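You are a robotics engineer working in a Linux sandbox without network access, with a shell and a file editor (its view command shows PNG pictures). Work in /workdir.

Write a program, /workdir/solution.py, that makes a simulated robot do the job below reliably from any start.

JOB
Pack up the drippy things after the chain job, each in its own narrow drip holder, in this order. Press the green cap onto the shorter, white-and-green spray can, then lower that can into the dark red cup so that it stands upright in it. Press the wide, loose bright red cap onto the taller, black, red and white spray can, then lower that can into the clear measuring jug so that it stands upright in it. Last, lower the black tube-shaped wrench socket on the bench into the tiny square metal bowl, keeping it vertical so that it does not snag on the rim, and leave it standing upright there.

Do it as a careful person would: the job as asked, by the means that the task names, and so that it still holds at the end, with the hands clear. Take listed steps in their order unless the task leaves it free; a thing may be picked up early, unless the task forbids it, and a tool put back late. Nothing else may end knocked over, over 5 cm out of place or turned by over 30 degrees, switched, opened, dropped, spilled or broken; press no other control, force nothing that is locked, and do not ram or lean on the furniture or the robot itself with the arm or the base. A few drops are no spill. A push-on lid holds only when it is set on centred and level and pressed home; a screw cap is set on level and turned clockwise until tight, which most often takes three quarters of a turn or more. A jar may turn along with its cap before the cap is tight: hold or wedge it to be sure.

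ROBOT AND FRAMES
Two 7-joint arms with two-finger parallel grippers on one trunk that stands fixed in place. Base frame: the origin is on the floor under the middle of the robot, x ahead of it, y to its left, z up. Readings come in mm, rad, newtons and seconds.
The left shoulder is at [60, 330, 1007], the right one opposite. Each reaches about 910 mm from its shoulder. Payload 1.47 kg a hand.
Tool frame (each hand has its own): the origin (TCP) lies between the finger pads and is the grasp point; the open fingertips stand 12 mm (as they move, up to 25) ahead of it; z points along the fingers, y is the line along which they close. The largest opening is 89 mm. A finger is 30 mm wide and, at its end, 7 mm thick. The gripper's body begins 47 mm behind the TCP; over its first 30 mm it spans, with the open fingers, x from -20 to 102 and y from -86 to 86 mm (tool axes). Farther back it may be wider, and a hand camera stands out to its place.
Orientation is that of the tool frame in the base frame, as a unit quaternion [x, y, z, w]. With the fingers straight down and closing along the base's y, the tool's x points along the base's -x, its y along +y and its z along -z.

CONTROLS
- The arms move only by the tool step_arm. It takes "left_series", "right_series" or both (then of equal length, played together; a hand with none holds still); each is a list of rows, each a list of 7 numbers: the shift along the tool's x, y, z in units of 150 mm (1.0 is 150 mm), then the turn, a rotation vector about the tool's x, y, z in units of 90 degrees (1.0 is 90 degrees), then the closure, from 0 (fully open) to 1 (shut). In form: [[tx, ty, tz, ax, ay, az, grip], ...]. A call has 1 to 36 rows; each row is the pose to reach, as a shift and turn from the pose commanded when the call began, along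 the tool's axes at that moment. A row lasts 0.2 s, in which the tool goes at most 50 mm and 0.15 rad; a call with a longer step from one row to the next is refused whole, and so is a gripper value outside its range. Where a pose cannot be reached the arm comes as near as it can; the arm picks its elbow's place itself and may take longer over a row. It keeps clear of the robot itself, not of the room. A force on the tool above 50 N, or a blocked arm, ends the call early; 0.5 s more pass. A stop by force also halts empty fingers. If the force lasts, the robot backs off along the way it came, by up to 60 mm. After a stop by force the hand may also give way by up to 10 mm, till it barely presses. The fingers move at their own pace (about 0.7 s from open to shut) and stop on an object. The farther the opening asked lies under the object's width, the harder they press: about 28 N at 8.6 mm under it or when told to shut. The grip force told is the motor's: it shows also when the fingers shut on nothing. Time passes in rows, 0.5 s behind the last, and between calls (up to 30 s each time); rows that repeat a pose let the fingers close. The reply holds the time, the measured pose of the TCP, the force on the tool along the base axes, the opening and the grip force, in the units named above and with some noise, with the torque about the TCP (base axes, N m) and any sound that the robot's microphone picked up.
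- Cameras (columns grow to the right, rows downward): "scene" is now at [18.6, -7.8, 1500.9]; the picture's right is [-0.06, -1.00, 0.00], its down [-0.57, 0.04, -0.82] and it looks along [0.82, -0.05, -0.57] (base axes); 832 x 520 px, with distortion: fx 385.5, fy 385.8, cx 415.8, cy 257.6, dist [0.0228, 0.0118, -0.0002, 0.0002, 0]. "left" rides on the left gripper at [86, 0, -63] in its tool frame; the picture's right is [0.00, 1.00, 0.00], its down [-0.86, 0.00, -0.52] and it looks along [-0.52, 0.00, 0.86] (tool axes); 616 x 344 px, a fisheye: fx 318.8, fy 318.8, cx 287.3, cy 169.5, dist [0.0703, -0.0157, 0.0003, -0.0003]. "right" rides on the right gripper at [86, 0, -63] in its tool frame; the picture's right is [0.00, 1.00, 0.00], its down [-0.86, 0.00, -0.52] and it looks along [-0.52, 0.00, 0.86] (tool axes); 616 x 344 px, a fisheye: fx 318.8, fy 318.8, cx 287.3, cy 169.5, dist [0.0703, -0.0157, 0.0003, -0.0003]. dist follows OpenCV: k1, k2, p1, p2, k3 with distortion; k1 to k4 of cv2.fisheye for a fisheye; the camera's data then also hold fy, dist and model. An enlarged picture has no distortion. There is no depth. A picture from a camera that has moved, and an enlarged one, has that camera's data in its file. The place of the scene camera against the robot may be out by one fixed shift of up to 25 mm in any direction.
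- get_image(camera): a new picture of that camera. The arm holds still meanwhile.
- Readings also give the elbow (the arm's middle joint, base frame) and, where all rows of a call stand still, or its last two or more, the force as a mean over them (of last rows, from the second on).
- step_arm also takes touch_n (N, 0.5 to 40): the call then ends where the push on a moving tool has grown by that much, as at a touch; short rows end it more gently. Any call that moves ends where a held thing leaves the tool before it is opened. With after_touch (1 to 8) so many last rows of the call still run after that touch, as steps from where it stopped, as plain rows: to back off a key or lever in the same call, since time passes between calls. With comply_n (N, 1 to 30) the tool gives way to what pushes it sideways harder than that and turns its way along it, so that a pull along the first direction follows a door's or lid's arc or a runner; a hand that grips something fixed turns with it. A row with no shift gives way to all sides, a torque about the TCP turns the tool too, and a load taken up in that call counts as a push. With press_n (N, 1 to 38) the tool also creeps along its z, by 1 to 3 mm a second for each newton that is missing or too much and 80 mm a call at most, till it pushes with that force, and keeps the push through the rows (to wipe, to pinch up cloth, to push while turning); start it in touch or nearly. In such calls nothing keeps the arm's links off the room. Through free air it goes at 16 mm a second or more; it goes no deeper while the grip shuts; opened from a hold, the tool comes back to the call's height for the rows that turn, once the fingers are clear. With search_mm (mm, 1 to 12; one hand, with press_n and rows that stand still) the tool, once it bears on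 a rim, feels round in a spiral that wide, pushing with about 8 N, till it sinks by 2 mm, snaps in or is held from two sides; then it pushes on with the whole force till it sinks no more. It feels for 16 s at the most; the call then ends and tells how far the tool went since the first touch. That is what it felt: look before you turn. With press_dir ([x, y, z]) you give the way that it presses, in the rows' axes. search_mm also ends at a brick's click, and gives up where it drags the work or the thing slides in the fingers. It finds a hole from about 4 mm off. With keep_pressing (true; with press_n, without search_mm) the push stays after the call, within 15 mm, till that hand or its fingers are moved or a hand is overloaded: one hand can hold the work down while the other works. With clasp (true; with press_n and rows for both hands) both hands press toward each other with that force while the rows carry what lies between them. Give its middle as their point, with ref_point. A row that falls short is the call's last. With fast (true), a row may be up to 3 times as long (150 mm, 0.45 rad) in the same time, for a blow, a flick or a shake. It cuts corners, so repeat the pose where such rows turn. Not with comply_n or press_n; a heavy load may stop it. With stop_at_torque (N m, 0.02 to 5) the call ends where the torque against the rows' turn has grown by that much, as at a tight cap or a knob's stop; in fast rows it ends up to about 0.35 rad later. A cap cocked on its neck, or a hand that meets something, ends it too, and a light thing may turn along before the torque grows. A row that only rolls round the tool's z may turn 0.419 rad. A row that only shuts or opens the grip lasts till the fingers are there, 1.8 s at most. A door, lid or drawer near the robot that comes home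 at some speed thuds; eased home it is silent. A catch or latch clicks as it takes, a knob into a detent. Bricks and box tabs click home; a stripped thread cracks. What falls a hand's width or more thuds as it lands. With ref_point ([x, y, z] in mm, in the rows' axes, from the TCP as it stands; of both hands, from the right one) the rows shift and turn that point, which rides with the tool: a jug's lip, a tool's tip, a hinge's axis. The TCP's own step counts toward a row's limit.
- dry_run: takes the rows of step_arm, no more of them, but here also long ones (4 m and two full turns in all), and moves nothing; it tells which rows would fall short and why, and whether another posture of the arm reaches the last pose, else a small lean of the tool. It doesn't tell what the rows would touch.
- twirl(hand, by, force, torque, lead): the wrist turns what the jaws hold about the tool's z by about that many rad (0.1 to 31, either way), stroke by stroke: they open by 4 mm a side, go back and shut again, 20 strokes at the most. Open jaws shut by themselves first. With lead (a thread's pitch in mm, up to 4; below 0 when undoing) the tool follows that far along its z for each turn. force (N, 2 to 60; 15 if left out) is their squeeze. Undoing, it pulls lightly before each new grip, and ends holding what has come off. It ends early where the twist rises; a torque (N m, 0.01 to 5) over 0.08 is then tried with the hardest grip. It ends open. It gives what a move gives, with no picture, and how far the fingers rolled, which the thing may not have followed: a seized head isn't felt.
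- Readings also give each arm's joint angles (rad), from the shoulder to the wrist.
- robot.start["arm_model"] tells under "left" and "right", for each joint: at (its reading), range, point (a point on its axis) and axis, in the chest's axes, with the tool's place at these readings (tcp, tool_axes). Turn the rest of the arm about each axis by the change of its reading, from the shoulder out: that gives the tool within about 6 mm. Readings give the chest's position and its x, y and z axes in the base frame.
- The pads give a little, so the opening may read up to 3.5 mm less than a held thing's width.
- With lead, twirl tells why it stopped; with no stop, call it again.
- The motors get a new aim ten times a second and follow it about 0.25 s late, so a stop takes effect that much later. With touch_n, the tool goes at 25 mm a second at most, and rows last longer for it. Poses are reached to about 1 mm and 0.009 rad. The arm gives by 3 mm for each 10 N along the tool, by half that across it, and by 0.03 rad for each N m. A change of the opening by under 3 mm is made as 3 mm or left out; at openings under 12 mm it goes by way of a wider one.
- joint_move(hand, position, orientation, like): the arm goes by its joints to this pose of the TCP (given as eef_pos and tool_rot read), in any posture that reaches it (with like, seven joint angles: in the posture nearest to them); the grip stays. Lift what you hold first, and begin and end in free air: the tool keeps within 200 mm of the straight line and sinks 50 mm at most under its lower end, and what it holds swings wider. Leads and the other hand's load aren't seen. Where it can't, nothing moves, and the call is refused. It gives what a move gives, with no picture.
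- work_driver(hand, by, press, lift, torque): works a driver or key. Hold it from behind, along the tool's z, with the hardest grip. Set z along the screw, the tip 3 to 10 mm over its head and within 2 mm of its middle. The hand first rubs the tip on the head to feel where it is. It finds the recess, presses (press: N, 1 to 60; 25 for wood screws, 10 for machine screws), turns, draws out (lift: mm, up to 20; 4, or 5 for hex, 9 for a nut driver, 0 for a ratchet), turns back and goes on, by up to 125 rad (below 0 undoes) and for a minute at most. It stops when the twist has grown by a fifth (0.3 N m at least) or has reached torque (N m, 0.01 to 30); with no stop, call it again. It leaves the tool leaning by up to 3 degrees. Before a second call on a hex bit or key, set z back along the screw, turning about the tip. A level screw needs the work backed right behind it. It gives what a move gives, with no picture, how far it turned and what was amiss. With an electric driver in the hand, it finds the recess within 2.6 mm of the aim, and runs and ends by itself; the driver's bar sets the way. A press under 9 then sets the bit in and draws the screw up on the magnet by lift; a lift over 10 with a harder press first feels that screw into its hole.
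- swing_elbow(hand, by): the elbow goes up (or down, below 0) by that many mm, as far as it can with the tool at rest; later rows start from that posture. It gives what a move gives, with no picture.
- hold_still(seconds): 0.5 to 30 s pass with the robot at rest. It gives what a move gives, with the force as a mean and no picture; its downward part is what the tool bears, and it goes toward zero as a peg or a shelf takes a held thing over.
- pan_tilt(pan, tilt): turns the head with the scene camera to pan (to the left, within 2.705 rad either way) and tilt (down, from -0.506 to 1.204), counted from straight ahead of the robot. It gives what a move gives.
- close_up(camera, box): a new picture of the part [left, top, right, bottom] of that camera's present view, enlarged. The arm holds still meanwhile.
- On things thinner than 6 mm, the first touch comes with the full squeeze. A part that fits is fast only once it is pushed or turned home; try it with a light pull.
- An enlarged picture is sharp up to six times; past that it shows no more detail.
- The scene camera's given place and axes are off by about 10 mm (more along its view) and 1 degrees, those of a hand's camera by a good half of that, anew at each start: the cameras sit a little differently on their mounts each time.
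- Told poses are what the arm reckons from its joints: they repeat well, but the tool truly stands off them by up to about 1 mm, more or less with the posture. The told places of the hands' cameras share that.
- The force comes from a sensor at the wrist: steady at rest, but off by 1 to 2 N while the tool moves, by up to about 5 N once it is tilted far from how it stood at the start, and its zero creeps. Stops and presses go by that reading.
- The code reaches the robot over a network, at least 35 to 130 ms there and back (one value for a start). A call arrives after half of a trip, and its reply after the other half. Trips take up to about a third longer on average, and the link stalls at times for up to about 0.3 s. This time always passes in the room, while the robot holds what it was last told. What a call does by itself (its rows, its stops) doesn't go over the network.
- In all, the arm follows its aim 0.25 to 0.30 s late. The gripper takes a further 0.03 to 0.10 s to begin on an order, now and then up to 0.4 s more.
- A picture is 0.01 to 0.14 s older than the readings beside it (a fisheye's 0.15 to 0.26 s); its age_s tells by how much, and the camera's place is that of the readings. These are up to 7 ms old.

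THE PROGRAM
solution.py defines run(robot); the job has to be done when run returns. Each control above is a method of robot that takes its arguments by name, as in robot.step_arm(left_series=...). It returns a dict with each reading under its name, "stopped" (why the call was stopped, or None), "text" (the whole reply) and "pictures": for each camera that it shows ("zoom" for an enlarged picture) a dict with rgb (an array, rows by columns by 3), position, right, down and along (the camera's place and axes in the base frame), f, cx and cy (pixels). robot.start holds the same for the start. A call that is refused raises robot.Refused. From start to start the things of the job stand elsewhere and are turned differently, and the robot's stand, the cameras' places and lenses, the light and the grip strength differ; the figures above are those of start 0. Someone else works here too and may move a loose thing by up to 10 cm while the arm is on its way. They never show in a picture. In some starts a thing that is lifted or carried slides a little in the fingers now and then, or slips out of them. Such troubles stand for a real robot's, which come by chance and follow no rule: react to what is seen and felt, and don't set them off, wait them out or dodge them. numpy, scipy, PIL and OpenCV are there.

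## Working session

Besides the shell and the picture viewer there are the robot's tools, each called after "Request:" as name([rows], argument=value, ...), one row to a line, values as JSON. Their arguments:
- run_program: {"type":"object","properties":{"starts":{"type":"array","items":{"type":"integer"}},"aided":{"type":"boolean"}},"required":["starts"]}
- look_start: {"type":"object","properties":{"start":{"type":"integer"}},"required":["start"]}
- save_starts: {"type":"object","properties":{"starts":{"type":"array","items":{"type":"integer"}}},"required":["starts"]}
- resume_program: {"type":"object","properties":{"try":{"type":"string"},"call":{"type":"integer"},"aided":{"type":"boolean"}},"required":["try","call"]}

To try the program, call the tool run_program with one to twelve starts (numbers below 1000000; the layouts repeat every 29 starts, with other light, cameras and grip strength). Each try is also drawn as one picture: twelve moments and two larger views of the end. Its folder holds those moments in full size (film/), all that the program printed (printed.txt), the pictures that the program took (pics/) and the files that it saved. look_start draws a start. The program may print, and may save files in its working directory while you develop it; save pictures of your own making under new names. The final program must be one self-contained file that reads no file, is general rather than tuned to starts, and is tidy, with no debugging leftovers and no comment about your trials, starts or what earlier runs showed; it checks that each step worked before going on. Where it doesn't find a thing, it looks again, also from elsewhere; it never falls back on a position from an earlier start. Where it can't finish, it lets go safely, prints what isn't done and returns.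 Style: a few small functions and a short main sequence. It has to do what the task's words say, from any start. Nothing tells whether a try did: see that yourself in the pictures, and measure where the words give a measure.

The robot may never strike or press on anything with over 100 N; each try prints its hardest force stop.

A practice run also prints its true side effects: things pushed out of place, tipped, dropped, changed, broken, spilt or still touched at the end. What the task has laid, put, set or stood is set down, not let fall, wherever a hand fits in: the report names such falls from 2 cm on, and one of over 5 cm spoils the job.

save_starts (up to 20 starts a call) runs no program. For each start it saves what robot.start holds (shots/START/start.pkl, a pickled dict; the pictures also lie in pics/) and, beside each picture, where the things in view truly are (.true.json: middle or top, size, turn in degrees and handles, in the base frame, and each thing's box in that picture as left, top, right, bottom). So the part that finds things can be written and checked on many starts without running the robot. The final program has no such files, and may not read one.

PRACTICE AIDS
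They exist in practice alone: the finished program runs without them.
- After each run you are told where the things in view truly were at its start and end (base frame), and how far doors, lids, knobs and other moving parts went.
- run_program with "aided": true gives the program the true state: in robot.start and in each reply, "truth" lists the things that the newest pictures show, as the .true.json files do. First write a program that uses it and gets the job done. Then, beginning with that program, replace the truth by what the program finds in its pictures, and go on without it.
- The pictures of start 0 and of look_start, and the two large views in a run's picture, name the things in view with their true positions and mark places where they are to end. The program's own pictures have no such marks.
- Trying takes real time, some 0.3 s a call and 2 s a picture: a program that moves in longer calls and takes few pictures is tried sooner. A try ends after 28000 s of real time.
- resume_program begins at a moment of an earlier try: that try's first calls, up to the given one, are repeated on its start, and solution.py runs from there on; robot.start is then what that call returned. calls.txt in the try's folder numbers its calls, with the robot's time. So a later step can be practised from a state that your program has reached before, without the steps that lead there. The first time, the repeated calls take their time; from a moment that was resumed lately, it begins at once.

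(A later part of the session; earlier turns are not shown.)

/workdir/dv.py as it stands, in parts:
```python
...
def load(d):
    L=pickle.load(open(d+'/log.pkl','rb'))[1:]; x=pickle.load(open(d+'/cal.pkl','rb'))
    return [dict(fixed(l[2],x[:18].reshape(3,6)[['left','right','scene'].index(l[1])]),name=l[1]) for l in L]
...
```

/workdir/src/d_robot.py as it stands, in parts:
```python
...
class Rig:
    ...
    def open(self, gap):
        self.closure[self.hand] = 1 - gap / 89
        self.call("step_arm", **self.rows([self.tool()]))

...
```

```bash
cd /workdir; cat src/c_vision.py src/e_find.py; cat dev.py harness.py hs.sh
```

```text
# ---------------------------------------------------------------- seeing

class View:
    """A picture with its camera's pose, and a mask of what the robot hides in it."""

    def __init__(self, camera, picture):
        self.camera, self.data, self.wood, self.blurs = camera, picture, None, {}
        self.hidden_below = 0.0
        self.image = np.log(picture["rgb"].astype(np.float32) + 8)
        self.free = np.ones(self.image.shape[:2], np.float32)
        self.pose = pose(picture["position"])
        self.pose[:3, :3] = np.transpose([picture["right"], picture["down"], picture["along"]])

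    @property
    def eye(self):
        return self.pose[:3, 3]

    def project(self, points):
        local = (points - self.eye) @ self.pose[:3, :3]
        depth, off = local[..., 2], np.hypot(local[..., 0], local[..., 1]) + 1e-9
        if self.data.get("model") == "fisheye":
            ray, terms = np.arctan2(off, depth), self.data["dist"]
        else:
            ray, terms = off / np.maximum(depth, 1), self.data.get("dist", [])[:2]
        ray = ray * np.polyval([*terms[::-1], 1], np.minimum(ray ** 2, 3))
        focal = self.data["f"], self.data.get("fy", self.data["f"])
        return local[..., :2] * (ray / off)[..., None] * focal + (self.data["cx"], self.data["cy"])

    def scale(self, points):
        """Pixels per mm at these points."""
        return self.data["f"] / np.linalg.norm(points - self.eye, axis=-1)

    def blurred(self, pixels):
        pixels = max(0.7, round(pixels * 4) / 4)
        if pixels not in self.blurs:
            self.blurs = {pixels: cv2.GaussianBlur(self.image, (0, 0), pixels)}
        return self.blurs[pixels]

    def covered(self, bodies):
        """A copy with all that lies behind these convex sets of points masked."""
        view = copy.copy(self)
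        view.free = self.free.copy()
        for points in bodies:
            points = points[(points - self.eye) @ self.pose[:3, 2] > 25]
            if len(points):
                cv2.fillConvexPoly(view.free, cv2.convexHull(self.project(points).astype(np.int32)), 0)
        return view

    def read(self, image, pixels):
        """Values of an image at a 2-d array of pixels, and whether each is in plain sight."""
        pixels = np.clip(pixels, -9, 9000).astype(np.float32)
        return (cv2.remap(image, pixels, None, cv2.INTER_LINEAR, borderMode=cv2.BORDER_REPLICATE),
                cv2.remap(self.free, pixels, None, cv2.INTER_NEAREST) > 0)


def level_grid(height, step):
    x, y = np.mgrid[AREA[0]:AREA[1]:step, AREA[2]:AREA[3]:step]
    return np.dstack([x, y, np.full(x.shape, BENCH + height)])


def tint(image):
    """Redness, yellowness and brightness of a log image."""
    return np.dstack([image[..., 0] - image[..., 1], image[..., 1] - image[..., 2], image.max(2)])


def grain_marks(view):
    """Features of the wood grain: their places on the bench, and their descriptors."""
    flat, seen = view.read(view.image, view.project(level_grid(0, 1)))
    colour = tint(cv2.GaussianBlur(flat, (0, 0), 2))
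    wood = seen & (colour[..., :2].min(2) > 0.07) & (colour[..., 2] > 4)
    grain = cv2.GaussianBlur(flat.mean(2), (0, 0), 1.2) - cv2.GaussianBlur(flat.mean(2), (0, 0), 8)
    marks, descriptors = cv2.SIFT_create(1200, contrastThreshold=0.02, edgeThreshold=8).detectAndCompute(
        np.clip(128 + 900 * grain, 0, 255).astype(np.uint8), cv2.erode(np.uint8(wood), np.ones((15, 15))))
    return np.reshape([(AREA[0] + m.pt[1], AREA[2] + m.pt[0], BENCH) for m in marks], (-1, 3)), descriptors


def calibrate(views):
    """How each camera truly sits on its mount, found by making the wood grain agree between views."""
    marks, pairs, places = [grain_marks(view) for view in views], [], []
    for (i, (here, mine)), (j, (there, theirs)) in itertools.combinations(enumerate(marks), 2):
        if min(len(here), len(there)) > 1 and {views[i].camera, views[j].camera} != {"scene"}:
            near = np.uint8(np.abs(here[:, None] - there).max(2) < 70)
            for found in cv2.BFMatcher().knnMatch(mine, theirs, 2, near):
                if len(found) == 2 and found[0].distance < min(250, 0.65 * found[1].distance):
                    pairs.append((i, j))
                    places.append((here[found[0].queryIdx], there[found[0].trainIdx]))
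    if len(pairs) < 200:
        raise Trouble("the cameras could not be calibrated")
    cameras, pairs = [*SIDES, "scene"], np.array(pairs)
    told = np.array([view.pose for view in views])[pairs]
    rays = np.einsum("nkij,nki->nkj", told[..., :3, :3], places - told[..., :3, 3])

    def mounts(x):
        return {camera: pose(row[:3], row[3:] / 1000) for camera, row in zip(cameras, x.reshape(3, 6))}

    def misses(x):
        mount = mounts(x)
        true = np.array([view.pose @ mount[view.camera] for view in views])[pairs]
        way, eye = np.einsum("nkij,nkj->nki", true[..., :3, :3], rays), true[..., :3, 3]
        hit = eye[..., :2] + way[..., :2] * (BENCH - eye[..., 2:]) / way[..., 2:]
        return np.r_[np.ravel(hit[:, 0] - hit[:, 1]), x / 10]

    x = np.zeros(18)
    for slack in (10, 3, 1):
        x = least_squares(misses, x, loss="cauchy", f_scale=slack, ftol=1e-5).x
    return mounts(x)


def edge_strength(view, thing, offsets):
    """Along a thing's outline: the points, how much of its length each shows, how edgy the picture is at
    offsets (mm) across them, and by how many mm across they move for a shift along each base axis."""
    points, ways = outline(thing, view.eye)
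    if not len(points):
        return [np.empty((0, width), np.float32) for width in (3, 1, len(offsets), 3)]
    pixels, scale = view.project(points), view.scale(points)[:, None]
    across = (view.project(points + ways / np.linalg.norm(ways, axis=1, keepdims=True)) - pixels) @ [[0, 1], [-1, 0]]
    shown = np.linalg.norm(across, axis=1, keepdims=True) / scale + 1e-9
    across /= shown
    strips, seen = view.read(view.blurred(0.4 * scale.mean()), pixels[:, None] + offsets[:, None] * across[:, None])
    seen = seen[:, np.abs(offsets) < 3].all(1) & (points[:, 2] > view.hidden_below)
    slope = np.linalg.norm(np.gradient(strips[seen], offsets[1] - offsets[0], axis=1), axis=2)
    floor = 0.03 if thing.colour == "clear" else 0.08
    strength = (slope / (ndimage.maximum_filter1d(slope, 13, axis=1) + floor)) ** 2
    moves = np.stack([np.sum((view.project(points + step) - pixels) * across, 1) for step in np.eye(3)], 1)
    return points[seen], np.minimum(shown[seen], 1), strength, (moves / scale ** 2)[seen]


def fit(thing, start, views, freedoms, reach=4.0):
    """From a start pose, move a thing till its outline lies on the pictures' edges.
    Tell how much better than by chance it does (None where it is hidden), and the pose.

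    Each freedom is a likely (shift, turn about the thing's middle) in base axes."""
    thing, freedoms = replace(thing, pose=start), np.array(freedoms)
    offsets = np.arange(-14, 14.1, 0.25, np.float32)
    for blurs in (np.geomspace(reach, 1.2, 20), np.geomspace(1.2, 0.5, 20)):
        points, shown, strength, moves = map(np.vstack, zip(*[edge_strength(view, thing, offsets) for view in views]))
        if shown.sum() < 30:
            return None, start
        strength *= shown / shown.mean()
        gains = np.hstack([moves, np.cross(points - thing.middle, moves)]) @ freedoms.T
        amount = np.zeros(len(freedoms))
        for blur in blurs.tolist():
            gaps = offsets - np.float32(gains @ amount)[:, None]
            weights = strength * np.exp(-0.5 * (gaps / blur) ** 2) * (5 / blur / len(points))
            stiffness = gains.T * weights.sum(1) @ gains + np.eye(len(amount))
            amount += 1.7 * np.linalg.solve(stiffness, gains.T @ (weights * gaps).sum(1) - amount)
        shift, turn = np.split(amount @ freedoms, 2)
        thing.pose = pose(thing.middle + shift, turn) @ pose(-thing.middle) @ thing.pose
    contrast = strength[np.abs(gaps) < 0.7].mean() - strength[np.abs(gaps) > 2].mean()
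    return float(contrast - 0.8 / np.sqrt(shown.sum())), thing.pose


def best_fits(thing, starts, views, freedoms):
    """The (score, pose) that each start leads to, the best first."""
    fits = [fit(thing, start, views, freedoms) for start in starts]
    return sorted([found for found in fits if found[0]], key=lambda found: -found[0]) + [(0, None)]


def colour_evidence(view, colour):
    """How much each pixel has the named colour (0 to 1), judged against that of the wood."""
    red, yellow, bright = (tint(cv2.GaussianBlur(view.image, (0, 0), 1)) - view.wood).transpose(2, 0, 1)
    dull = np.minimum(-red - yellow - 0.14, 0.15 - np.abs(red + 0.12))
    margin = {"green": -red - 0.3,
              "red": np.minimum(red / 3 - 0.25, yellow + 0.22),
              "crimson": np.minimum(red - 0.2, -yellow - 0.2),
              "grey": np.minimum(-red - yellow - 0.25, 0.15 - np.abs(red + 0.2)),
              "black": np.minimum(dull, -bright / 3 - 0.17),
              "dull": dull}[colour]
    return np.clip(0.5 + 8 * margin, 0, 1).astype(np.float32)


def level_evidence(view, thing, grid):
    """On a level grid: the thing's colour or, for a clear thing, the edges' directions, doubled."""
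    if thing.colour != "clear":
        return view.read(colour_evidence(view, thing.colour), view.project(grid))
    flat, seen = view.read(cv2.GaussianBlur(view.image.mean(2), (0, 0), 1), view.project(grid))
    slope = ndimage.sobel(flat, 0) + 1j * ndimage.sobel(flat, 1)
    return slope ** 2 / (np.abs(slope) ** 2 + 0.1 ** 2), seen


def likely_places(thing, views):
    """Places on the bench where the thing's cue shows in all views, the likeliest first."""
    (height, radius), step = thing.cue, 2 if thing.colour == "clear" else 3
    grid = level_grid(height, step)
    total, weight = 0, 0.3
    for view in views:
        evidence, seen = level_evidence(view, thing, grid)
        trust = seen * (2 if view.camera == "scene" else 1)
        total, weight = total + trust * evidence, weight + trust
    evidence = total / weight
    x, y = step * np.mgrid[-32:33, -32:33]
    beyond = np.hypot(x, y) - radius
    if thing.colour == "clear":
        kernel = (np.abs(beyond) < 3) * np.exp(-2j * np.arctan2(y, x)) / np.sum(np.abs(beyond) < 3)
    else:
        inside, outside = beyond < 0, (beyond > 3) & (beyond < 15)
        kernel, evidence = inside / inside.sum() - outside / outside.sum(), evidence ** 1.6
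    match = signal.fftconvolve(evidence, kernel, "same").real
    peaks = np.argwhere((match == ndimage.maximum_filter(match, 11)) & (match > 0.1))
    return [grid[i, j] - height * UP for i, j in sorted(peaks, key=lambda peak: -match[tuple(peak)])]


def wood_colour(views):
    samples = [view.read(tint(view.image), view.project(level_grid(0, 10)[5:35])) for view in views]
    return np.median(np.vstack([colours[seen] for colours, seen in samples]), 0)


def bare_room(views, front):
    """On a level grid of 5 mm: how far each place lies from all that is not bare wood behind x = `front`."""
    grid, sightings = level_grid(0, 5), 0
    for view in views:
        colour, seen = view.read(tint(view.blurred(1.5)) - view.wood, view.project(grid))
        sightings += seen & (np.abs(colour) < (0.09, 0.11, 0.9)).all(2)
    return 5 * ndimage.distance_transform_edt((ndimage.median_filter(sightings, 3) > 1) & (grid[..., 0] > front))


# ---------------------------------------------------------------- finding the things

ON_BENCH = [(20, 0, 0, 0, 0, 0), (0, 20, 0, 0, 0, 0), (0, 0, 0, 0, 0, 0.5)]
TIPPED = [(0, 0, 3, 0, 0, 0), (0, 0, 0, 0.02, 0, 0), (0, 0, 0, 0, 0.02, 0)]
ABSENT, LIKELY, SURE = 0.02, 0.08, 0.12        # how well an outline fits
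LOOKOUTS = [(540, 400, 1200, 30, 31), (620, 290, 1100, 0, 10), (600, 120, 1200, -10, 40), (560, 130, 1100, -70, 31)]
LOOKOUT_SHIFTS = [(0, 0, 0), (60, 70, 30), (-50, -40, 50)]


def views_of(rig, thing, views):
    """The views with what stands before or around the thing masked."""
    def depth(other, view):
        return np.inf if other.missing else np.linalg.norm(other.top - view.eye)

    def rim_round(inner):
        return max([0] + [other.top[2] for other in solid if not (other.grip or inner.missing)
                          and other is not inner and apart(other.foot, inner.foot) < other.radius])

    solid = [other for other in rig.things.values() if other.colour != "clear" and not other.missing]
    bodies = {other: mesh(other)[0][mesh(other)[0][..., 2] > rim_round(other)] for other in solid}
    views = [view.covered(bodies[other] for other in solid if depth(other, view) < depth(thing, view))
             for view in views]
    for view in views:
        view.hidden_below = rim_round(thing)
    return views


def updated(old, new):
    """Two measures that nearly agree are averaged."""
    return blend(old, new, 0.5) if old is not None and all(np.less(distance(old, new), (4, 0.2))) else new


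def places_near(thing, views, within):
    return [place for place in likely_places(thing, views) if thing.pose is None or apart(place, thing.foot) < within]


def search_standing(thing, views, within):
    starts = [headed(place, turn) for place in places_near(thing, views, within)[:8] for turn in thing.turns[:3]]
    score, found = best_fits(thing, starts, views, ON_BENCH)[0]
    if score > ABSENT and thing.turns[3:]:
        stayed = not thing.missing and distance(thing.pose, found)[0] < 5
        starts = [thing.pose] if stayed else [headed(found[:3, 3], turn) for turn in thing.turns]
        return best_fits(thing, starts, views, ON_BENCH)[0]
    return score, found


def search_fallen(thing, views, within):
    """The best fit of the thing lying on its side or, for a cap, upside down."""
    places = places_near(replace(thing, cue=(thing.radius, thing.cue[1])), views, within)[:4]
    on_side = lying(thing) @ pose((thing.height / 2 - 0.9 * thing.cue[0]) * UP)
    starts = [headed(place, turn) @ on_side for place in places for turn in range(0, 360, 8)]
    starts = [found @ pose(along * UP) for _, found in best_fits(thing, starts, views, ON_BENCH)[:-1][:8]
              for along in range(-35, 36, 7)]
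    if thing.name.endswith("cap"):
        starts += [pose(place + thing.height * UP, (np.pi, 0, 0)) for place in places]
    score, found = best_fits(thing, starts, views, ON_BENCH + TIPPED)[0]
    return score * (score > SURE), found


def find(rig, thing, views, within=np.inf):
    """Put the thing where these views show it, at most `within` from where it was, or mark it missing."""
    views, last = views_of(rig, thing, views), thing.pose
    score, best = (0, None) if last is None else fit(thing, last, views, ON_BENCH + TIPPED * (not thing.upright))
    if score is None and not thing.missing:
        return
    if thing.missing or score < SURE:
        bar = 0 if thing.missing else max(1.3 * score, LIKELY)
        searches = [search_standing] + [search_fallen] * (last is not None and thing.grip > 0 and within == np.inf)
        match, found = max([search(thing, views, within) for search in searches], key=lambda result: result[0])
        if match > max(bar, score or 0):
            score, best = match, found
    if (score or 0) > LIKELY:
        thing.pose, thing.missing = updated(last, best), False
    elif not thing.missing:
        thing.missing = score < ABSENT


def bench_pictures(rig):
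    return [rig.picture("scene", box_corners((420, 920), (y - 220, y + 220), (0, 110))) for y in (-350, 0, 350)]


def hand_pictures(rig, hand, shift):
    rig.hand, views = hand, []
    for x, y, z, yaw, lean in LOOKOUTS:
        rig.glide(tool_pose(np.add((x, y, z), shift) * (1, SIDES[hand], 1), SIDES[hand] * yaw, lean))
        rig.call("hold_still", seconds=0.5)
        views.append(rig.picture(hand))
    rig.glide(home_pose(hand))
    swing_home(rig, hand)
    return views


def survey(rig):
    """Look over the bench with all cameras, each time from other places, and find everything."""
    shift, rig.surveys = LOOKOUT_SHIFTS[rig.surveys % len(LOOKOUT_SHIFTS)], rig.surveys + 1
    views = bench_pictures(rig) + hand_pictures(rig, "left", shift) + hand_pictures(rig, "right", shift)
    if not rig.mounts:
        rig.mounts = calibrate(views)
        for view in (rig.overview, *views):
            view.pose = view.pose @ rig.mounts[view.camera]
        rig.wood = {camera: wood_colour([view for view in views if view.camera == camera]) for camera in rig.mounts}
    for view in views:
        view.wood = rig.wood[view.camera]
    for thing in rig.things.values():
        find(rig, thing, views)
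        if not thing.missing and thing.upright:
            rig.front = min(rig.front, thing.foot[0] - thing.radius)
    rig.room = bare_room(views, rig.front)


def look(rig, thing):
    """Check from close by where a thing is, and how the held one sits in the fingers."""
    rig.call("hold_still", seconds=0.5)
    before = thing.top
    points = np.vstack([ring for shown in (thing, rig.held or thing) for ring in mesh(shown)[0]])
    views = [rig.picture(rig.hand), rig.picture("scene", np.vstack([points + (50, 70, 0), points - (50, 70, 30)]))]
    if rig.held:
        measure_hold(rig, views)
    if thing is not rig.held:
        find(rig, thing, views, within=130)
        if thing.missing or np.linalg.norm(thing.top - before) > 12:
            raise Trouble(f"the {thing.name} is not where it was")


def measure_hold(rig, views):
    """A held thing can slide down the pads and swing between them."""
    thing, tool = rig.held, rig.tool()
    views, (x, y, z, tcp) = views_of(rig, thing, views), tool[:3].T
    axis = thing.pose[:3, 2]
    turns = [(*np.cross(turn, thing.middle - tcp), *turn) for turn in (0.02 * y, 0.005 * np.cross(y, axis))]
    freedoms = [(*x, 0, 0, 0), (*0.5 * y, 0, 0, 0), (*z, 0, 0, 0), (0, 0, 0, *0.1 * axis), *turns]
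    stayed, best = fit(thing, thing.pose, views, freedoms)
    slips = list(itertools.product(np.arange(0, thing.height - thing.grip + 5, 6), (-0.07, 0, 0.07)))
    if not rig.taken_from.upright:
        slips += [(0, swing) for swing in np.arange(-1.6, 1.6, 0.1)]
    starts = [swung(raised(thing.pose, -drop), tcp, swing * y) for drop, swing in slips]
    score, found = best_fits(thing, starts, views, np.vstack([freedoms, 2 * np.array(freedoms[:3])]))[0]
    if score > 0.03 + 1.3 * (stayed or 0):
        stayed, best = score, found
    if (stayed or 0) > LIKELY:
        thing.pose = updated(thing.pose, best)
        rig.in_hand = np.linalg.inv(tool) @ thing.pose




# ======== development logging
import pickle as _pk, time as _tm, traceback as _tb
_LOG = []
_N = [0]
def _f(a): return np.round(np.asarray(a, float), 1).tolist()
def _note(*a): _LOG.append(f"[{_N[0]}] " + " ".join(str(x) for x in a))
class _Spy:
    def __init__(s, r): s._r, s.start, s.Refused, s.rec, s.truth = r, r.start, r.Refused, [], {}
    def __getattr__(s, name):
        def f(**k):
            o = getattr(s._r, name)(**k); _N[0] += 1
            s.rec.append((name, k, {a: ({c: {x: y for x, y in p.items() if x != 'rgb'} for c, p in b.items()} if a == 'pictures' else b) for a, b in o.items()}))
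            for t in o.get('truth', []):
                key = t['name'] + (str(int(t['size'][2])) if t['name'] == 'lid' else '')
                if key[:3] in ('cha', 'spr', 'lid', 'dar', 'mea', 'ext', 'flo'): s.truth[key] = t
            if name == 'dry_run':
                if 'fall short' in o['text']: _note('dry', o['text'][:30], o['text'].split('(')[-1][:90])
            elif o.get('stopped') or o.get('heard') or 'press_n' in k or 'short' in o['text']:
                h = _RIG[0].hand
                _note(name, 't', o['clock'], h, o[h + '_eef_pos'], 'F', o[h + '_ft_force'], 'gap', o[h + '_finger_gap'], k.get('press_n', ''), str(o.get('stopped') or '').split(':', 1)[-1][:60], o.get('heard', ''), [l[:120] for l in o['text'].split('\n') if 'short' in l])
            return o
        return f
_RIG = [None]
_TN = {'short can': 'chain lube can', 'tall can': 'spray can', 'cup': 'dark red parts cup', 'jug': 'measuring jug', 'socket': 'extra-large impact socket', 'bowl': 'float bowl', 'green cap': 'lid46', 'red cap': 'lid51'}
def _err(th):
    t = _RIG[0].robot.truth.get(_TN[th.name])
    if not t or th.pose is None: return ''
    c = np.array(t['centre']); y = np.radians(t['yaw'])
    if t['tilt'] > 45: return f"err {_f(apply(th.pose, t['size'][2] / 2 * UP) - c)} truetilt {t['tilt']} axis {_f(th.pose[:3, 2])}"
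    if th.name == 'jug': c = c - 14.5 * np.array([np.cos(y), np.sin(y), 0])
    return f"err {_f(apply(th.pose, t['size'][2] / 2 * UP) - c)} truetilt {t['tilt']}" + (f" yawerr {(np.degrees(rotvec(th.pose)[2] - y) + 180) % 360 - 180:.0f}" if th.name == 'jug' else '')
def _tilt(th): return round(float(np.degrees(np.arccos(np.clip(th.pose[2, 2], -1, 1)))), 1)
_SC = []
def _wrap(name, after):
    g = globals()[name]
    def w(*a, **k):
        if name != 'fit': _SC.clear()
        r = g(*a, **k); after(r, *a, **k); return r
    globals()[name] = w
def _sc():
    v = [None if s is None else round(s, 2) for s in _SC]
    return v[:1] + sorted([x for x in v[1:] if x], reverse=True)[:3]
_wrap('fit', lambda r, *a, **k: _SC.append(r[0]))
_wrap('find', lambda r, rig, th, *a, **k: _note('find', th.name, 'MISSING' if th.missing else '', None if th.pose is None else (_f(th.foot), _tilt(th)), _sc(), _err(th)))
_wrap('measure_hold', lambda r, rig, v: _note('hold', rig.held.name, _sc(), 'grip', _f(np.linalg.inv(rig.in_hand)[:3, 3]), 'tilt', _tilt(rig.held), _err(rig.held)))
def _ly(t): return 'lean', _f(np.degrees(np.arctan2(t[:3, 2] @ np.cross(UP, t[:3, 1]), -t[2, 2]))), 'yaw', _f(np.degrees(np.arctan2(t[0, 1], -t[1, 1])))
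_wrap('plan_grasp', lambda r, rig, th, *a: _note('plan', th.name, _f(r[1][:3, 3]), r[0], *_ly(r[1])) if r else _note('NOPLAN', th.name, len(a[0])))
_wrap('plan_seat', lambda r, rig, seats, *a: _note('seat', rig.held.name, _f(r[:3, 3]), 'up', _f(r[2, 2]), *_ly(seating_pose(rig.in_hand, r))) if r is not None else _note('NOSEAT', len(seats)))
_init, _run = Rig.__init__, run
def _i(s, r): _RIG[0] = s; _init(s, r)
Rig.__init__ = _i
def _t(s, m=''): Exception.__init__(s, m); _note('TROUBLE', m)
Trouble.__init__ = _t
def run(robot):
    spy, t = _Spy(robot), _tm.process_time()
    try: _run(spy)
    except Exception: _note(_tb.format_exc()); raise
    finally:
        _note('cpu', round(_tm.process_time() - t))
        open('log.txt', 'w').write('\n'.join(_LOG) + '\n')
        _pk.dump(({k: v for k, v in robot.start.items() if k != 'pictures'}, spy.rec), open('rec.pkl', 'wb'))

# ======== test harness: tilt and release things after their first pick
import zlib as _z
ROUNDS = 22
_pick, _done = pick, set()
def pick(rig, thing, hand, take):
    _pick(rig, thing, hand, take)
    rng = np.random.default_rng(_z.crc32((str(rig.robot.start['left_eef_pos']) + thing.name).encode()) + SEED)
    if thing.name in _done or thing.name not in DROP: return
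    _done.add(thing.name)
    seats = free_seats(rig, thing, thing.foot)[0]
    places = list({tuple(s[:3, 3]) for s in seats}); places.sort(key=lambda p: apart(np.array(p), (thing.foot + (620, 0, 0)) / 2 + 0.3 * (thing.foot - (620, 0, 0))))
    cyl = obstacles(rig, thing)
    for trial in range(600):
        p = np.array(places[rng.integers(min(len(places), 3 + trial // 8))]); a = rng.uniform(0, 2 * np.pi)
        way = np.array([np.cos(a), np.sin(a), 0]); tilt = np.radians(DROP[thing.name])
        end = replace(thing, pose=headed(p, np.degrees(a)) @ lying(thing) @ pose(thing.height / 2 * UP * (thing.height > 100) * 1.3))
        if gaps_to(np.c_[posts(end)[:, :2], np.zeros(7), np.full(7, thing.radius)], cyl)[0].min() < 12 or end.top[0] < rig.front + 20 or end.top[0] > 800: continue
        goal = pose(p, tilt * np.cross(UP, way)) @ pose(-thing.foot) @ thing.pose
        low = mesh(replace(thing, pose=goal))[0][..., 2].min()
        tool = raised(goal, BENCH + 4 - low) @ np.linalg.inv(rig.in_hand)
        b = body_balls(rig.hand, tool, open_gap(thing)); tool = raised(tool, max(0, BENCH + 10 - min(b[:, 2] - b[:, 3])))
        if rating(rig, rig.hand, tool, open_gap(thing), cyl, 60) < -15: continue
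        w = way_to(rig, tool)
        if w and arm_follows(rig, rig.hand, [*w, tool]):
            _note('HARNESS drop', thing.name, _f(p), 'toward', round(np.degrees(a)))
            rig.glide(*w); rig.move(tool, step=10, touch_n=5)
            rig.open(89); raise RuntimeError('not noticed')
    _note('HARNESS no way', thing.name)
#!/bin/bash
for d in /workdir/runs/$1*; do echo == $(basename $d) $(tail -1 $d/log.txt); grep -E "HARNESS|TROUBLE|(plan|seat) ($2)|NOPLAN|NOSEAT|MISSING| dry |Error" $d/log.txt | cut -c1-120 | grep -vE "9(6[89]|7[0-9])\.[0-9]\] .* lean|99[23]\.[0-9]\] .* lean|82[34].0\] up" | uniq -f1 | head -${3:-16}; done
```

```bash
cd /workdir; cat jq.py fk.py show.py sm.py; python3 - <<'E'
import pickle
d=pickle.load(open('shots/0/start.pkl','rb'))
print(d['arm_model'])
E
```

```text
import sys,pickle,numpy as np
st,rec=pickle.load(open(f'runs/{sys.argv[1]}/rec.pkl','rb')); h=sys.argv[2]
for i,(n,k,o) in enumerate(rec,1):
    if int(sys.argv[3])<=i<=int(sys.argv[4]) and (n=='joint_move' or n=='step_arm' and len(k.get(h+'_series',[]))>2): print(i,np.round(o[h+'_eef_pos']).astype(int).tolist(),np.round(o[h+'_joint angles'],1).tolist(),np.round(o[h+'_elbow']).astype(int).tolist(),'SHORT' if 'short by' in o['text'] else '')
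import pickle,sys,numpy as np
from scipy.spatial.transform import Rotation as R
np.set_printoptions(precision=2,suppress=True,linewidth=200)
def fk(model,q,chest):
    T=np.eye(4); pts=[]
    for p,ax,at,a in zip(model['point'],model['axis'],model['at'],q):
        p,ax=np.array(p,float),np.array(ax,float)
        pts.append((T[:3,:3]@p+T[:3,3]+chest,T[:3,:3]@ax))
        M=np.eye(4); M[:3,:3]=R.from_rotvec(ax*(a-at)).as_matrix(); M[:3,3]=p-M[:3,:3]@p; T=T@M
    return pts,T[:3,:3]@np.array(model['tcp'])+T[:3,3]+chest
if __name__=='__main__':
    st,rec=pickle.load(open(f'runs/{sys.argv[1]}/rec.pkl','rb')); h=sys.argv[2]; m=st['arm_model'][h]
    if len(sys.argv)==3: print(m)
    for n in map(int,sys.argv[3:]):
        o=rec[n-1][2]; pts,tcp=fk(m,o[h+'_joint angles'],np.array(st['chest position']))
        print(n,o[h+'_eef_pos'],o[h+'_ft_force'],(o['stopped'] or '')[:80],o[h+'_joint angles']); print('  ',[p.round().tolist() for p,_ in pts])
import sys, pickle, numpy as np
d, a, b = sys.argv[1], int(sys.argv[2]), int(sys.argv[3])
st, rec = pickle.load(open(f'runs/{d}/rec.pkl','rb'))
for i,(n,k,o) in enumerate(rec,1):
    if a<=i<=b:
        h = 'right' if any('right' in str(x) for x in list(k)+[k.get('hand',''),k.get('camera','')]) else 'left' if any('left' in str(x) for x in list(k)+[k.get('hand',''),k.get('camera','')]) else h if 'h' in dir() else 'left'
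        s = k.get(h+'_series')
        print(i, n, o.get('clock'), h[0], len(s) if s else '', o.get(h+'_eef_pos'), 'F', o.get(h+'_ft_force'), 'M', o.get(h+'_moment'), 'gap', o.get(h+'_finger_gap'), o.get(h+'_grasp_force'), o.get('heard',''), (o.get('stopped') or '')[-40:])
# short summary of aided runs: troubles, big errors, snap forces, final state
import sys,glob,re,pickle,numpy as np
for d in sorted(glob.glob(f'/workdir/runs/{sys.argv[1]}*'),key=lambda d:int(d.split('start')[1])):
    L=open(d+'/log.txt').read().split('\n'); print('==',d.split('/')[-1],L[-2], 'snaps',[re.search(r'gap (\S+) (\S*)',l).groups() for l in L if ' snap [' in l],'plans',[' '.join(l.split()[-5:]).replace('lean ','').replace('yaw ','').replace('.0','') for l in L if ' plan ' in l])
    for l in L:
        m=re.search(r'err \[(.*?)\]',l); e=np.array(eval(m.group(1))) if m else np.zeros(3)
        y=re.search(r'yawerr (\S+)',l)
        if 'NOPLAN' in l or 'NOSEAT' in l or 'HARNESS' in l or 'TROUBLE' in l or 'MISSING' in l or ' dry ' in l or 'Error' in l or np.hypot(*e[:2])>3 or abs(e[2])>5 or (y and abs(float(y.group(1)))>10) or "short by" in l: print('   ',l[:190])
{'left': {'at': [0.80355, -0.21468, -0.19827, 1.39522, -0.04643, 1.95529, -2.54853], 'range': [[-3.05433, 3.05433], [-2.02458, 2.05949], [-3.05433, 3.05433], [-0.05236, 3.15905], [-3.05433, 3.05433], [-1.65806, 3.10669], [-3.05433, 3.05433]], 'point': [[60.0, 330.0, 0.0], [60.0, 330.0, 0.0], [16.7, 374.9, 286.3], [59.0, 345.9, 297.2], [300.0, 187.9, 497.9], [300.0, 187.9, 497.9], [363.2, 145.4, 401.0]], 'axis': [[0.0, 0.0, -1.0], [0.7199, 0.6941, 0.0], [0.1479, -0.1534, -0.977], [0.5722, 0.8191, -0.042], [-0.7684, 0.5175, -0.3764], [0.5583, 0.8297, 0.001], [-0.0018, 0.0, 1.0]], 'slides': [False, False, False, False, False, False, False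], 'tcp': [363.5, 145.4, 251.2], 'tool_axes': [[-1.0, -0.0007, -0.0018], [-0.0007, 1.0, 0.0], [0.0018, 0.0, -1.0]]}, 'right': {'at': [1.45334, -0.49079, -0.57282, 1.46259, -0.29671, 2.08288, -2.35462], 'range': [[-3.05433, 3.05433], [-2.02458, 2.05949], [-3.05433, 3.05433], [-0.05236, 3.15905], [-3.05433, 3.05433], [-1.65806, 3.10669], [-3.05433, 3.05433]], 'point': [[60.0, -330.0, 0.0], [60.0, -330.0, 0.0], [43.8, -467.1, 258.4], [76.6, -431.8, 279.2], [277.9, -261.8, 511.3], [277.9, -261.8, 511.3], [331.4, -208.0, 414.2]], 'axis': [[0.0, 0.0, 1.0], [-0.9931, 0.1171, 0.0], [-0.0552, -0.468, 0.882], [-0.7786, 0.5731, 0.2554], [0.6154, 0.6182, 0.489], [-0.7088, 0.7054, 0.0004], [-0.0011, -0.0006, -1.0]], 'slides': [False, False, False, False, False, False, False], 'tcp': [331.3, -208.1, 264.4], 'tool_axes': [[-1.0, -0.0008, 0.0011], [-0.0008, 1.0, -0.0006], [-0.0011, -0.0006, -1.0]]}}
```

```bash
cd /workdir; python3 sm.py 019_start21; python3 jq.py 019_start21 left 0 140; python3 sm.py 019_start22;  python3 jq.py 019_start22 left 0 120
```

```text
== 019_start21 [279] cpu 53 snaps [('65.9', '16'), ('64.8', '20')] plans ['left 30 -0', 'left 60 -20', 'left 60 -20', 'right 30 10', 'right 30 10', 'left 38 -0']
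    [101] TROUBLE the hand does not get there
    [105] dry left hand would fall short: ro 1 is at the shoulder); short by 19.0 mm and 0.0 rad; another posture of the arm reaches th
    [106] dry left hand would fall short: ro 1 is at the shoulder); short by 19.0 mm and 0.035 rad; another posture of the arm reaches 
    [107] dry left hand would fall short: ro 1 is at the shoulder); short by 19.0 mm and 0.035 rad; another posture of the arm reaches 
    [108] dry left hand would fall short: ro 1 is at the shoulder); short by 19.0 mm and 0.087 rad; another posture of the arm reaches 
    [108] NOSEAT 27
    [117] TROUBLE the short can has to be taken anew
    [278] find jug  ([689.1, -95.0, 820.0], 0.0) [0.14] err [-0.4, 0.0, 0.5] truetilt 0 yawerr -15
1 [400, 560, 1200] [-0.5, -0.5, -0.2, 2.0, 0.3, 1.2, -0.7] [-33, 290, 1287] 
2 [400, 560, 1200] [-0.5, -0.5, -0.2, 2.0, 0.3, 1.2, -0.7] [-33, 290, 1287] 
5 [400, 560, 1200] [-0.5, -0.5, -0.2, 2.0, 0.3, 1.2, -0.7] [-33, 290, 1287] 
6 [400, 560, 1200] [-0.5, -0.5, -0.2, 2.0, 0.3, 1.2, -0.7] [-33, 290, 1287] 
10 [541, 400, 1200] [-0.6, -0.4, 0.5, 1.9, -0.0, 1.1, 0.4] [27, 275, 1298] 
13 [620, 290, 1099] [-0.5, 0.2, 0.6, 1.5, -0.1, 1.3, 0.2] [158, 346, 1288] 
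16 [600, 120, 1200] [-0.4, -0.2, 0.8, 1.8, 0.0, 0.8, 0.2] [61, 290, 1302] 
19 [559, 130, 1100] [-0.2, -0.1, 0.4, 1.9, 0.5, 1.1, -1.2] [96, 316, 1302] 
22 [402, 561, 1199] [-0.7, -0.5, -0.0, 2.0, 0.4, 1.2, -0.8] [-10, 270, 1290] 
23 [400, 560, 1200] [-0.5, -0.5, -0.2, 2.0, 0.3, 1.2, -0.8] [-30, 287, 1288] 
37 [400, 560, 1200] [-0.5, -0.5, -0.2, 2.0, 0.3, 1.2, -0.8] [-30, 287, 1287] 
40 [611, 349, 931] [-0.4, 0.1, 0.4, 2.3, 0.0, 0.2, -0.0] [127, 338, 1297] 
44 [648, 350, 900] [-0.3, 0.2, 0.3, 2.2, -0.1, 0.2, 0.1] [174, 354, 1281] 
48 [648, 349, 850] [-0.2, 0.3, 0.2, 2.2, -0.2, 0.1, 0.2] [203, 356, 1267] 
50 [648, 349, 895] [-0.3, 0.2, 0.3, 2.2, -0.2, 0.2, 0.1] [177, 354, 1280] 
55 [501, 175, 1026] [-0.2, -0.4, 0.5, 2.4, 0.4, 0.6, -0.3] [-13, 294, 1293] 
59 [572, 150, 1025] [-0.3, -0.1, 0.6, 2.2, 0.2, 0.5, -0.1] [70, 303, 1303] 
64 [571, 151, 988] [-0.2, -0.1, 0.6, 2.3, 0.1, 0.4, -0.1] [82, 306, 1303] 
65 [571, 150, 982] [-0.2, -0.1, 0.6, 2.3, 0.1, 0.4, -0.1] [86, 307, 1303] 
66 [571, 150, 982] [-0.2, -0.1, 0.6, 2.3, 0.1, 0.4, -0.1] [86, 307, 1303] 
67 [571, 149, 982] [-0.2, -0.1, 0.6, 2.3, 0.1, 0.4, -0.1] [86, 307, 1303] 
68 [571, 150, 981] [-0.2, -0.1, 0.6, 2.3, 0.1, 0.4, -0.1] [86, 307, 1303] 
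69 [571, 149, 980] [-0.2, -0.1, 0.6, 2.3, 0.1, 0.4, -0.1] [86, 307, 1303] 
70 [568, 151, 981] [-0.2, -0.1, 0.6, 2.3, 0.2, 0.4, -0.1] [82, 306, 1303] 
72 [398, 561, 1199] [-0.4, -0.5, -0.2, 2.0, 0.2, 1.2, -0.7] [-41, 298, 1285] 
73 [400, 560, 1200] [-0.5, -0.5, -0.2, 2.0, 0.3, 1.2, -0.7] [-33, 289, 1287] 
79 [497, 177, 1047] [0.8, -0.5, -0.2, 2.7, 1.0, -0.3, -0.9] [8, 393, 1293] 
83 [568, 150, 1030] [1.2, -0.2, -0.7, 2.6, 0.5, -0.4, -0.5] [85, 354, 1303] 
87 [569, 151, 969] [1.4, 0.1, -1.2, 2.6, -0.2, -0.6, 0.2] [115, 284, 1296] 
89 [568, 151, 1014] [1.4, -0.2, -0.9, 2.6, 0.4, -0.4, -0.4] [99, 356, 1301] 
94 [699, 144, 1028] [2.8, -0.3, -2.4, 2.1, 0.5, -0.3, -0.6] [190, 337, 1274] 
98 [813, 102, 1026] [3.1, -1.2, -1.6, 0.8, 1.4, -0.8, -2.6] [338, 299, 1110] SHORT
99 [813, 102, 1027] [3.1, -1.2, -1.6, 0.8, 1.4, -0.8, -2.6] [338, 299, 1110] SHORT
100 [814, 103, 1026] [3.1, -1.2, -1.6, 0.8, 1.4, -0.8, -2.6] [338, 297, 1109] SHORT
101 [815, 104, 1026] [3.1, -1.2, -1.6, 0.8, 1.4, -0.8, -2.6] [338, 300, 1110] SHORT
110 [700, 100, 1012] [2.6, -1.1, -1.6, 1.8, 1.1, -0.9, -1.9] [311, 407, 1147] 
116 [700, 100, 968] [2.6, -1.2, -1.6, 1.8, 0.9, -1.0, -1.8] [321, 414, 1124] 
118 [399, 560, 1199] [1.5, -0.9, -0.9, 1.4, 2.2, -1.7, -3.0] [78, 546, 1211] 
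119 [400, 560, 1200] [-0.5, -0.5, -0.2, 2.0, 0.3, 1.2, -0.7] [-31, 288, 1287] 
125 [629, 127, 1048] [0.7, 0.1, -0.3, 1.9, 2.4, -0.1, -2.4] [127, 290, 1294] 
129 [700, 102, 1030] [0.5, 0.3, 0.0, 1.7, 2.1, -0.1, -2.1] [191, 263, 1266] 
133 [701, 101, 968] [0.7, 0.4, -0.4, 1.7, 2.5, 0.0, -2.3] [196, 230, 1252] 
135 [701, 101, 1013] [0.6, 0.4, -0.1, 1.7, 2.2, -0.1, -2.2] [191, 252, 1263] 
140 [699, 144, 1028] [0.3, 0.3, 0.1, 1.8, 2.1, -0.1, -2.1] [182, 286, 1275] 
== 019_start22 [235] cpu 52 snaps [('65.9', '16'), ('64.6', '20')] plans ['left 30 -0', 'left 53 10', 'right 30 -10', 'right 30 -20', 'left 30 -30']
1 [400, 560, 1200] [-0.5, -0.5, -0.2, 2.0, 0.3, 1.2, -0.7] [-33, 290, 1287] 
2 [400, 560, 1200] [-0.5, -0.5, -0.2, 2.0, 0.2, 1.2, -0.7] [-33, 290, 1287] 
5 [400, 560, 1200] [-0.5, -0.5, -0.2, 2.0, 0.3, 1.2, -0.7] [-33, 290, 1287] 
6 [400, 560, 1200] [-0.5, -0.5, -0.2, 2.0, 0.3, 1.2, -0.7] [-33, 290, 1287] 
10 [540, 400, 1202] [-0.6, -0.4, 0.5, 1.9, -0.0, 1.1, 0.4] [26, 275, 1298] 
13 [620, 289, 1100] [-0.5, 0.2, 0.6, 1.5, -0.1, 1.3, 0.2] [157, 345, 1288] 
16 [600, 119, 1201] [-0.4, -0.2, 0.8, 1.8, 0.0, 0.8, 0.2] [61, 290, 1302] 
19 [561, 130, 1099] [-0.2, -0.0, 0.4, 1.8, 0.5, 1.1, -1.2] [98, 316, 1302] 
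22 [398, 560, 1201] [-0.7, -0.5, -0.0, 2.0, 0.4, 1.2, -0.8] [-14, 267, 1289] 
23 [400, 560, 1200] [-0.5, -0.5, -0.2, 2.0, 0.3, 1.2, -0.7] [-32, 289, 1287] 
37 [400, 560, 1200] [-0.5, -0.5, -0.2, 2.0, 0.3, 1.2, -0.7] [-32, 289, 1287] 
40 [510, 300, 930] [-0.4, -0.3, 0.5, 2.7, 0.3, 0.2, -0.2] [29, 289, 1300] 
44 [549, 301, 900] [-0.6, -0.1, 0.7, 2.6, 0.0, 0.1, 0.0] [92, 313, 1302] 
48 [549, 301, 851] [-0.6, 0.1, 0.5, 2.5, -0.8, 0.0, 0.7] [138, 349, 1294] 
50 [549, 301, 896] [-0.8, -0.1, 0.9, 2.6, 0.1, 0.1, 0.0] [95, 309, 1302] 
55 [536, 371, 1025] [-0.7, -0.4, 0.6, 2.4, 0.3, 0.6, -0.1] [20, 261, 1294] 
59 [610, 383, 1026] [-0.8, -0.1, 0.7, 2.2, 0.1, 0.5, 0.0] [90, 312, 1303] 
64 [611, 383, 989] [-0.8, -0.0, 0.7, 2.2, -0.0, 0.4, 0.1] [102, 324, 1302] 
65 [611, 383, 982] [-0.8, -0.0, 0.7, 2.2, -0.0, 0.4, 0.1] [105, 327, 1301] 
66 [611, 383, 982] [-0.8, -0.0, 0.7, 2.2, -0.0, 0.4, 0.1] [104, 326, 1301] 
67 [611, 383, 982] [-0.8, -0.0, 0.7, 2.2, -0.1, 0.4, 0.1] [105, 327, 1301] 
68 [611, 383, 982] [-0.8, -0.0, 0.7, 2.2, -0.0, 0.4, 0.1] [104, 326, 1301] 
69 [611, 383, 981] [-0.8, -0.0, 0.7, 2.2, -0.1, 0.4, 0.1] [105, 327, 1301] 
70 [607, 383, 981] [-0.8, -0.1, 0.7, 2.3, -0.0, 0.4, 0.1] [101, 323, 1302] 
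72 [401, 561, 1200] [-0.7, -0.5, -0.0, 2.0, 0.4, 1.2, -0.8] [-11, 268, 1289] 
73 [400, 560, 1200] [-0.5, -0.5, -0.2, 2.0, 0.3, 1.2, -0.7] [-32, 290, 1287] 
79 [543, 373, 1049] [-0.4, -0.4, 0.4, 2.7, 0.5, -0.0, -0.2] [-5, 276, 1292] 
83 [607, 384, 1031] [-0.7, -0.2, 0.7, 2.5, 0.4, -0.1, -0.2] [73, 296, 1302] 
87 [608, 383, 970] [-1.0, 0.0, 1.1, 2.5, 0.7, -0.4, -0.5] [119, 336, 1299] 
89 [606, 383, 1015] [-0.7, -0.1, 0.7, 2.5, 0.5, -0.2, -0.3] [82, 302, 1303] 
94 [649, 264, 1026] [-1.2, -0.0, 1.3, 2.4, 0.1, -0.1, -0.0] [112, 323, 1300] SHORT
95 [698, 153, 1027] [0.5, 0.2, -0.2, 2.0, 1.0, 0.0, -0.9] [163, 279, 1281] 
100 [881, 85, 1029] [0.5, 1.0, -0.4, 0.9, 0.7, 0.4, -0.4] [305, 222, 1137] 
105 [882, 86, 982] [0.5, 1.0, -0.3, 1.0, 0.7, 0.3, -0.5] [310, 221, 1126] 
106 [881, 86, 974] [0.5, 1.0, -0.3, 1.0, 0.7, 0.3, -0.5] [310, 221, 1125] 
108 [819, 108, 1054] [0.5, 0.6, -0.3, 1.4, 0.7, 0.3, -0.6] [248, 235, 1217] 
112 [400, 560, 1202] [0.3, -0.7, -0.6, 2.0, -0.3, 1.2, -0.3] [-91, 405, 1252] 
113 [400, 560, 1199] [-0.5, -0.5, -0.2, 2.0, 0.3, 1.2, -0.7] [-33, 289, 1287] 
```

```bash
cd /workdir; awk -F'[][]' '$2>=140 && $2<=200' runs/023_start5/log.txt | cut -c1-220 | head -60
```

```text
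[142] find short can  ([699.2, -81.8, 853.3], 90.2) [0.29] err [1.0, -0.4, 0.0] truetilt 90 axis [-0.3, -1.0, -0.0]
[146] step_arm t 230.0 right [656.1, -225.6, 1001.7] F [-1.5, 0.3, 0.6] gap 65.5   pop []
[149] hold short can [-0.05, -0.01, -0.01, -0.01] grip [-1.8, -0.0, 150.3] tilt 90.2 err [10.9, 45.0, 147.1] truetilt 90 axis [-0.3, -1.0, -0.0]
[150] step_arm t 237.0 right [656.4, -226.5, 912.2] F [-0.9, 0.3, 0.7] gap 65.5   the force on the tool changed by as much as was asked; the   []
[151] TROUBLE the short can has not come along
[156] find red cap  ([588.7, -381.6, 820.0], 0.0) [0.37] err [0.7, -1.6, -0.5] truetilt 0
[156] find cup  ([688.4, 42.2, 820.0], 0.0) [0.2] err [0.4, -0.8, -0.5] truetilt 0
[156] find tall can  ([643.4, -525.2, 820.0], 0.0) [0.21] err [0.4, -1.2, 0.5] truetilt 0
[156] find short can  ([699.5, -81.1, 853.7], 90.0) [0.13] err [11.7, 45.2, 0.7] truetilt 90 axis [-0.3, -1.0, -0.0]
[156] find socket  ([574.7, 151.2, 820.0], 0.0) [0.42] err [0.7, -0.8, 0.0] truetilt 0
[156] find bowl  ([620.7, 229.1, 820.0], 0.0) [0.19] err [0.7, -0.9, 0.0] truetilt 0
[156] find jug  ([575.6, -108.7, 820.0], 0.0) [0.15] err [1.6, -0.2, 0.5] truetilt 0 yawerr -1
[158] plan short can [657.1, -225.3, 855.1] right lean 45.0 yaw 73.6
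[163] find short can  ([700.5, -81.0, 852.9], 90.0) [0.11, -0.02, -0.03, -0.05] err [12.7, 45.3, 0.0] truetilt 90 axis [-0.3, -1.0, 0.0]
[167] find short can  ([700.9, -81.0, 852.5], 89.9) [0.1, -0.04, -0.05] err [13.2, 45.2, -0.3] truetilt 90 axis [-0.3, -1.0, 0.0]
[173] hold short can [0.08, 0.07, 0.07, 0.04] grip [-1.3, 0.0, 150.1] tilt 89.8 err [13.4, 44.6, 0.1] truetilt 90 axis [-0.3, -1.0, 0.0]
[174] seat short can [650.0, -300.0, 820.0] up 1.0 lean -44.9 yaw 80.3
[178] hold short can [0.01, 0.06, 0.06, 0.06] grip [-1.3, 0.0, 150.1] tilt 0.4 err [0.7, 0.6, -47.1] truetilt 1
[181] step_arm t 281.5 right [650.4, -298.4, 968.1] F [0.5, -0.4, -2.3] gap 65.2   the force on the tool changed by as much as was asked; the   []
[187] find red cap  ([588.8, -381.6, 820.0], 0.0) [0.38] err [0.8, -1.6, -0.5] truetilt 0
[187] find cup  ([688.3, 42.3, 820.0], 0.0) [0.2] err [0.3, -0.7, -0.5] truetilt 0
[187] find tall can  ([643.4, -525.2, 820.0], 0.0) [0.21] err [0.4, -1.2, 0.5] truetilt 0
[187] find short can MISSING ([649.6, -299.2, 820.0], 0.0) [-0.02, -0.01] err [-70.4, -23.2, 33.0] truetilt 79 axis [-0.0, -0.0, 1.0]
[187] find socket  ([574.6, 151.2, 820.0], 0.0) [0.41] err [0.6, -0.8, 0.0] truetilt 0
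[187] find bowl  ([620.6, 229.2, 820.0], 0.0) [0.19] err [0.6, -0.8, 0.0] truetilt 0
[187] find jug  ([575.8, -108.5, 820.0], 0.0) [0.15] err [1.8, 0.0, 0.5] truetilt 0 yawerr -1
```

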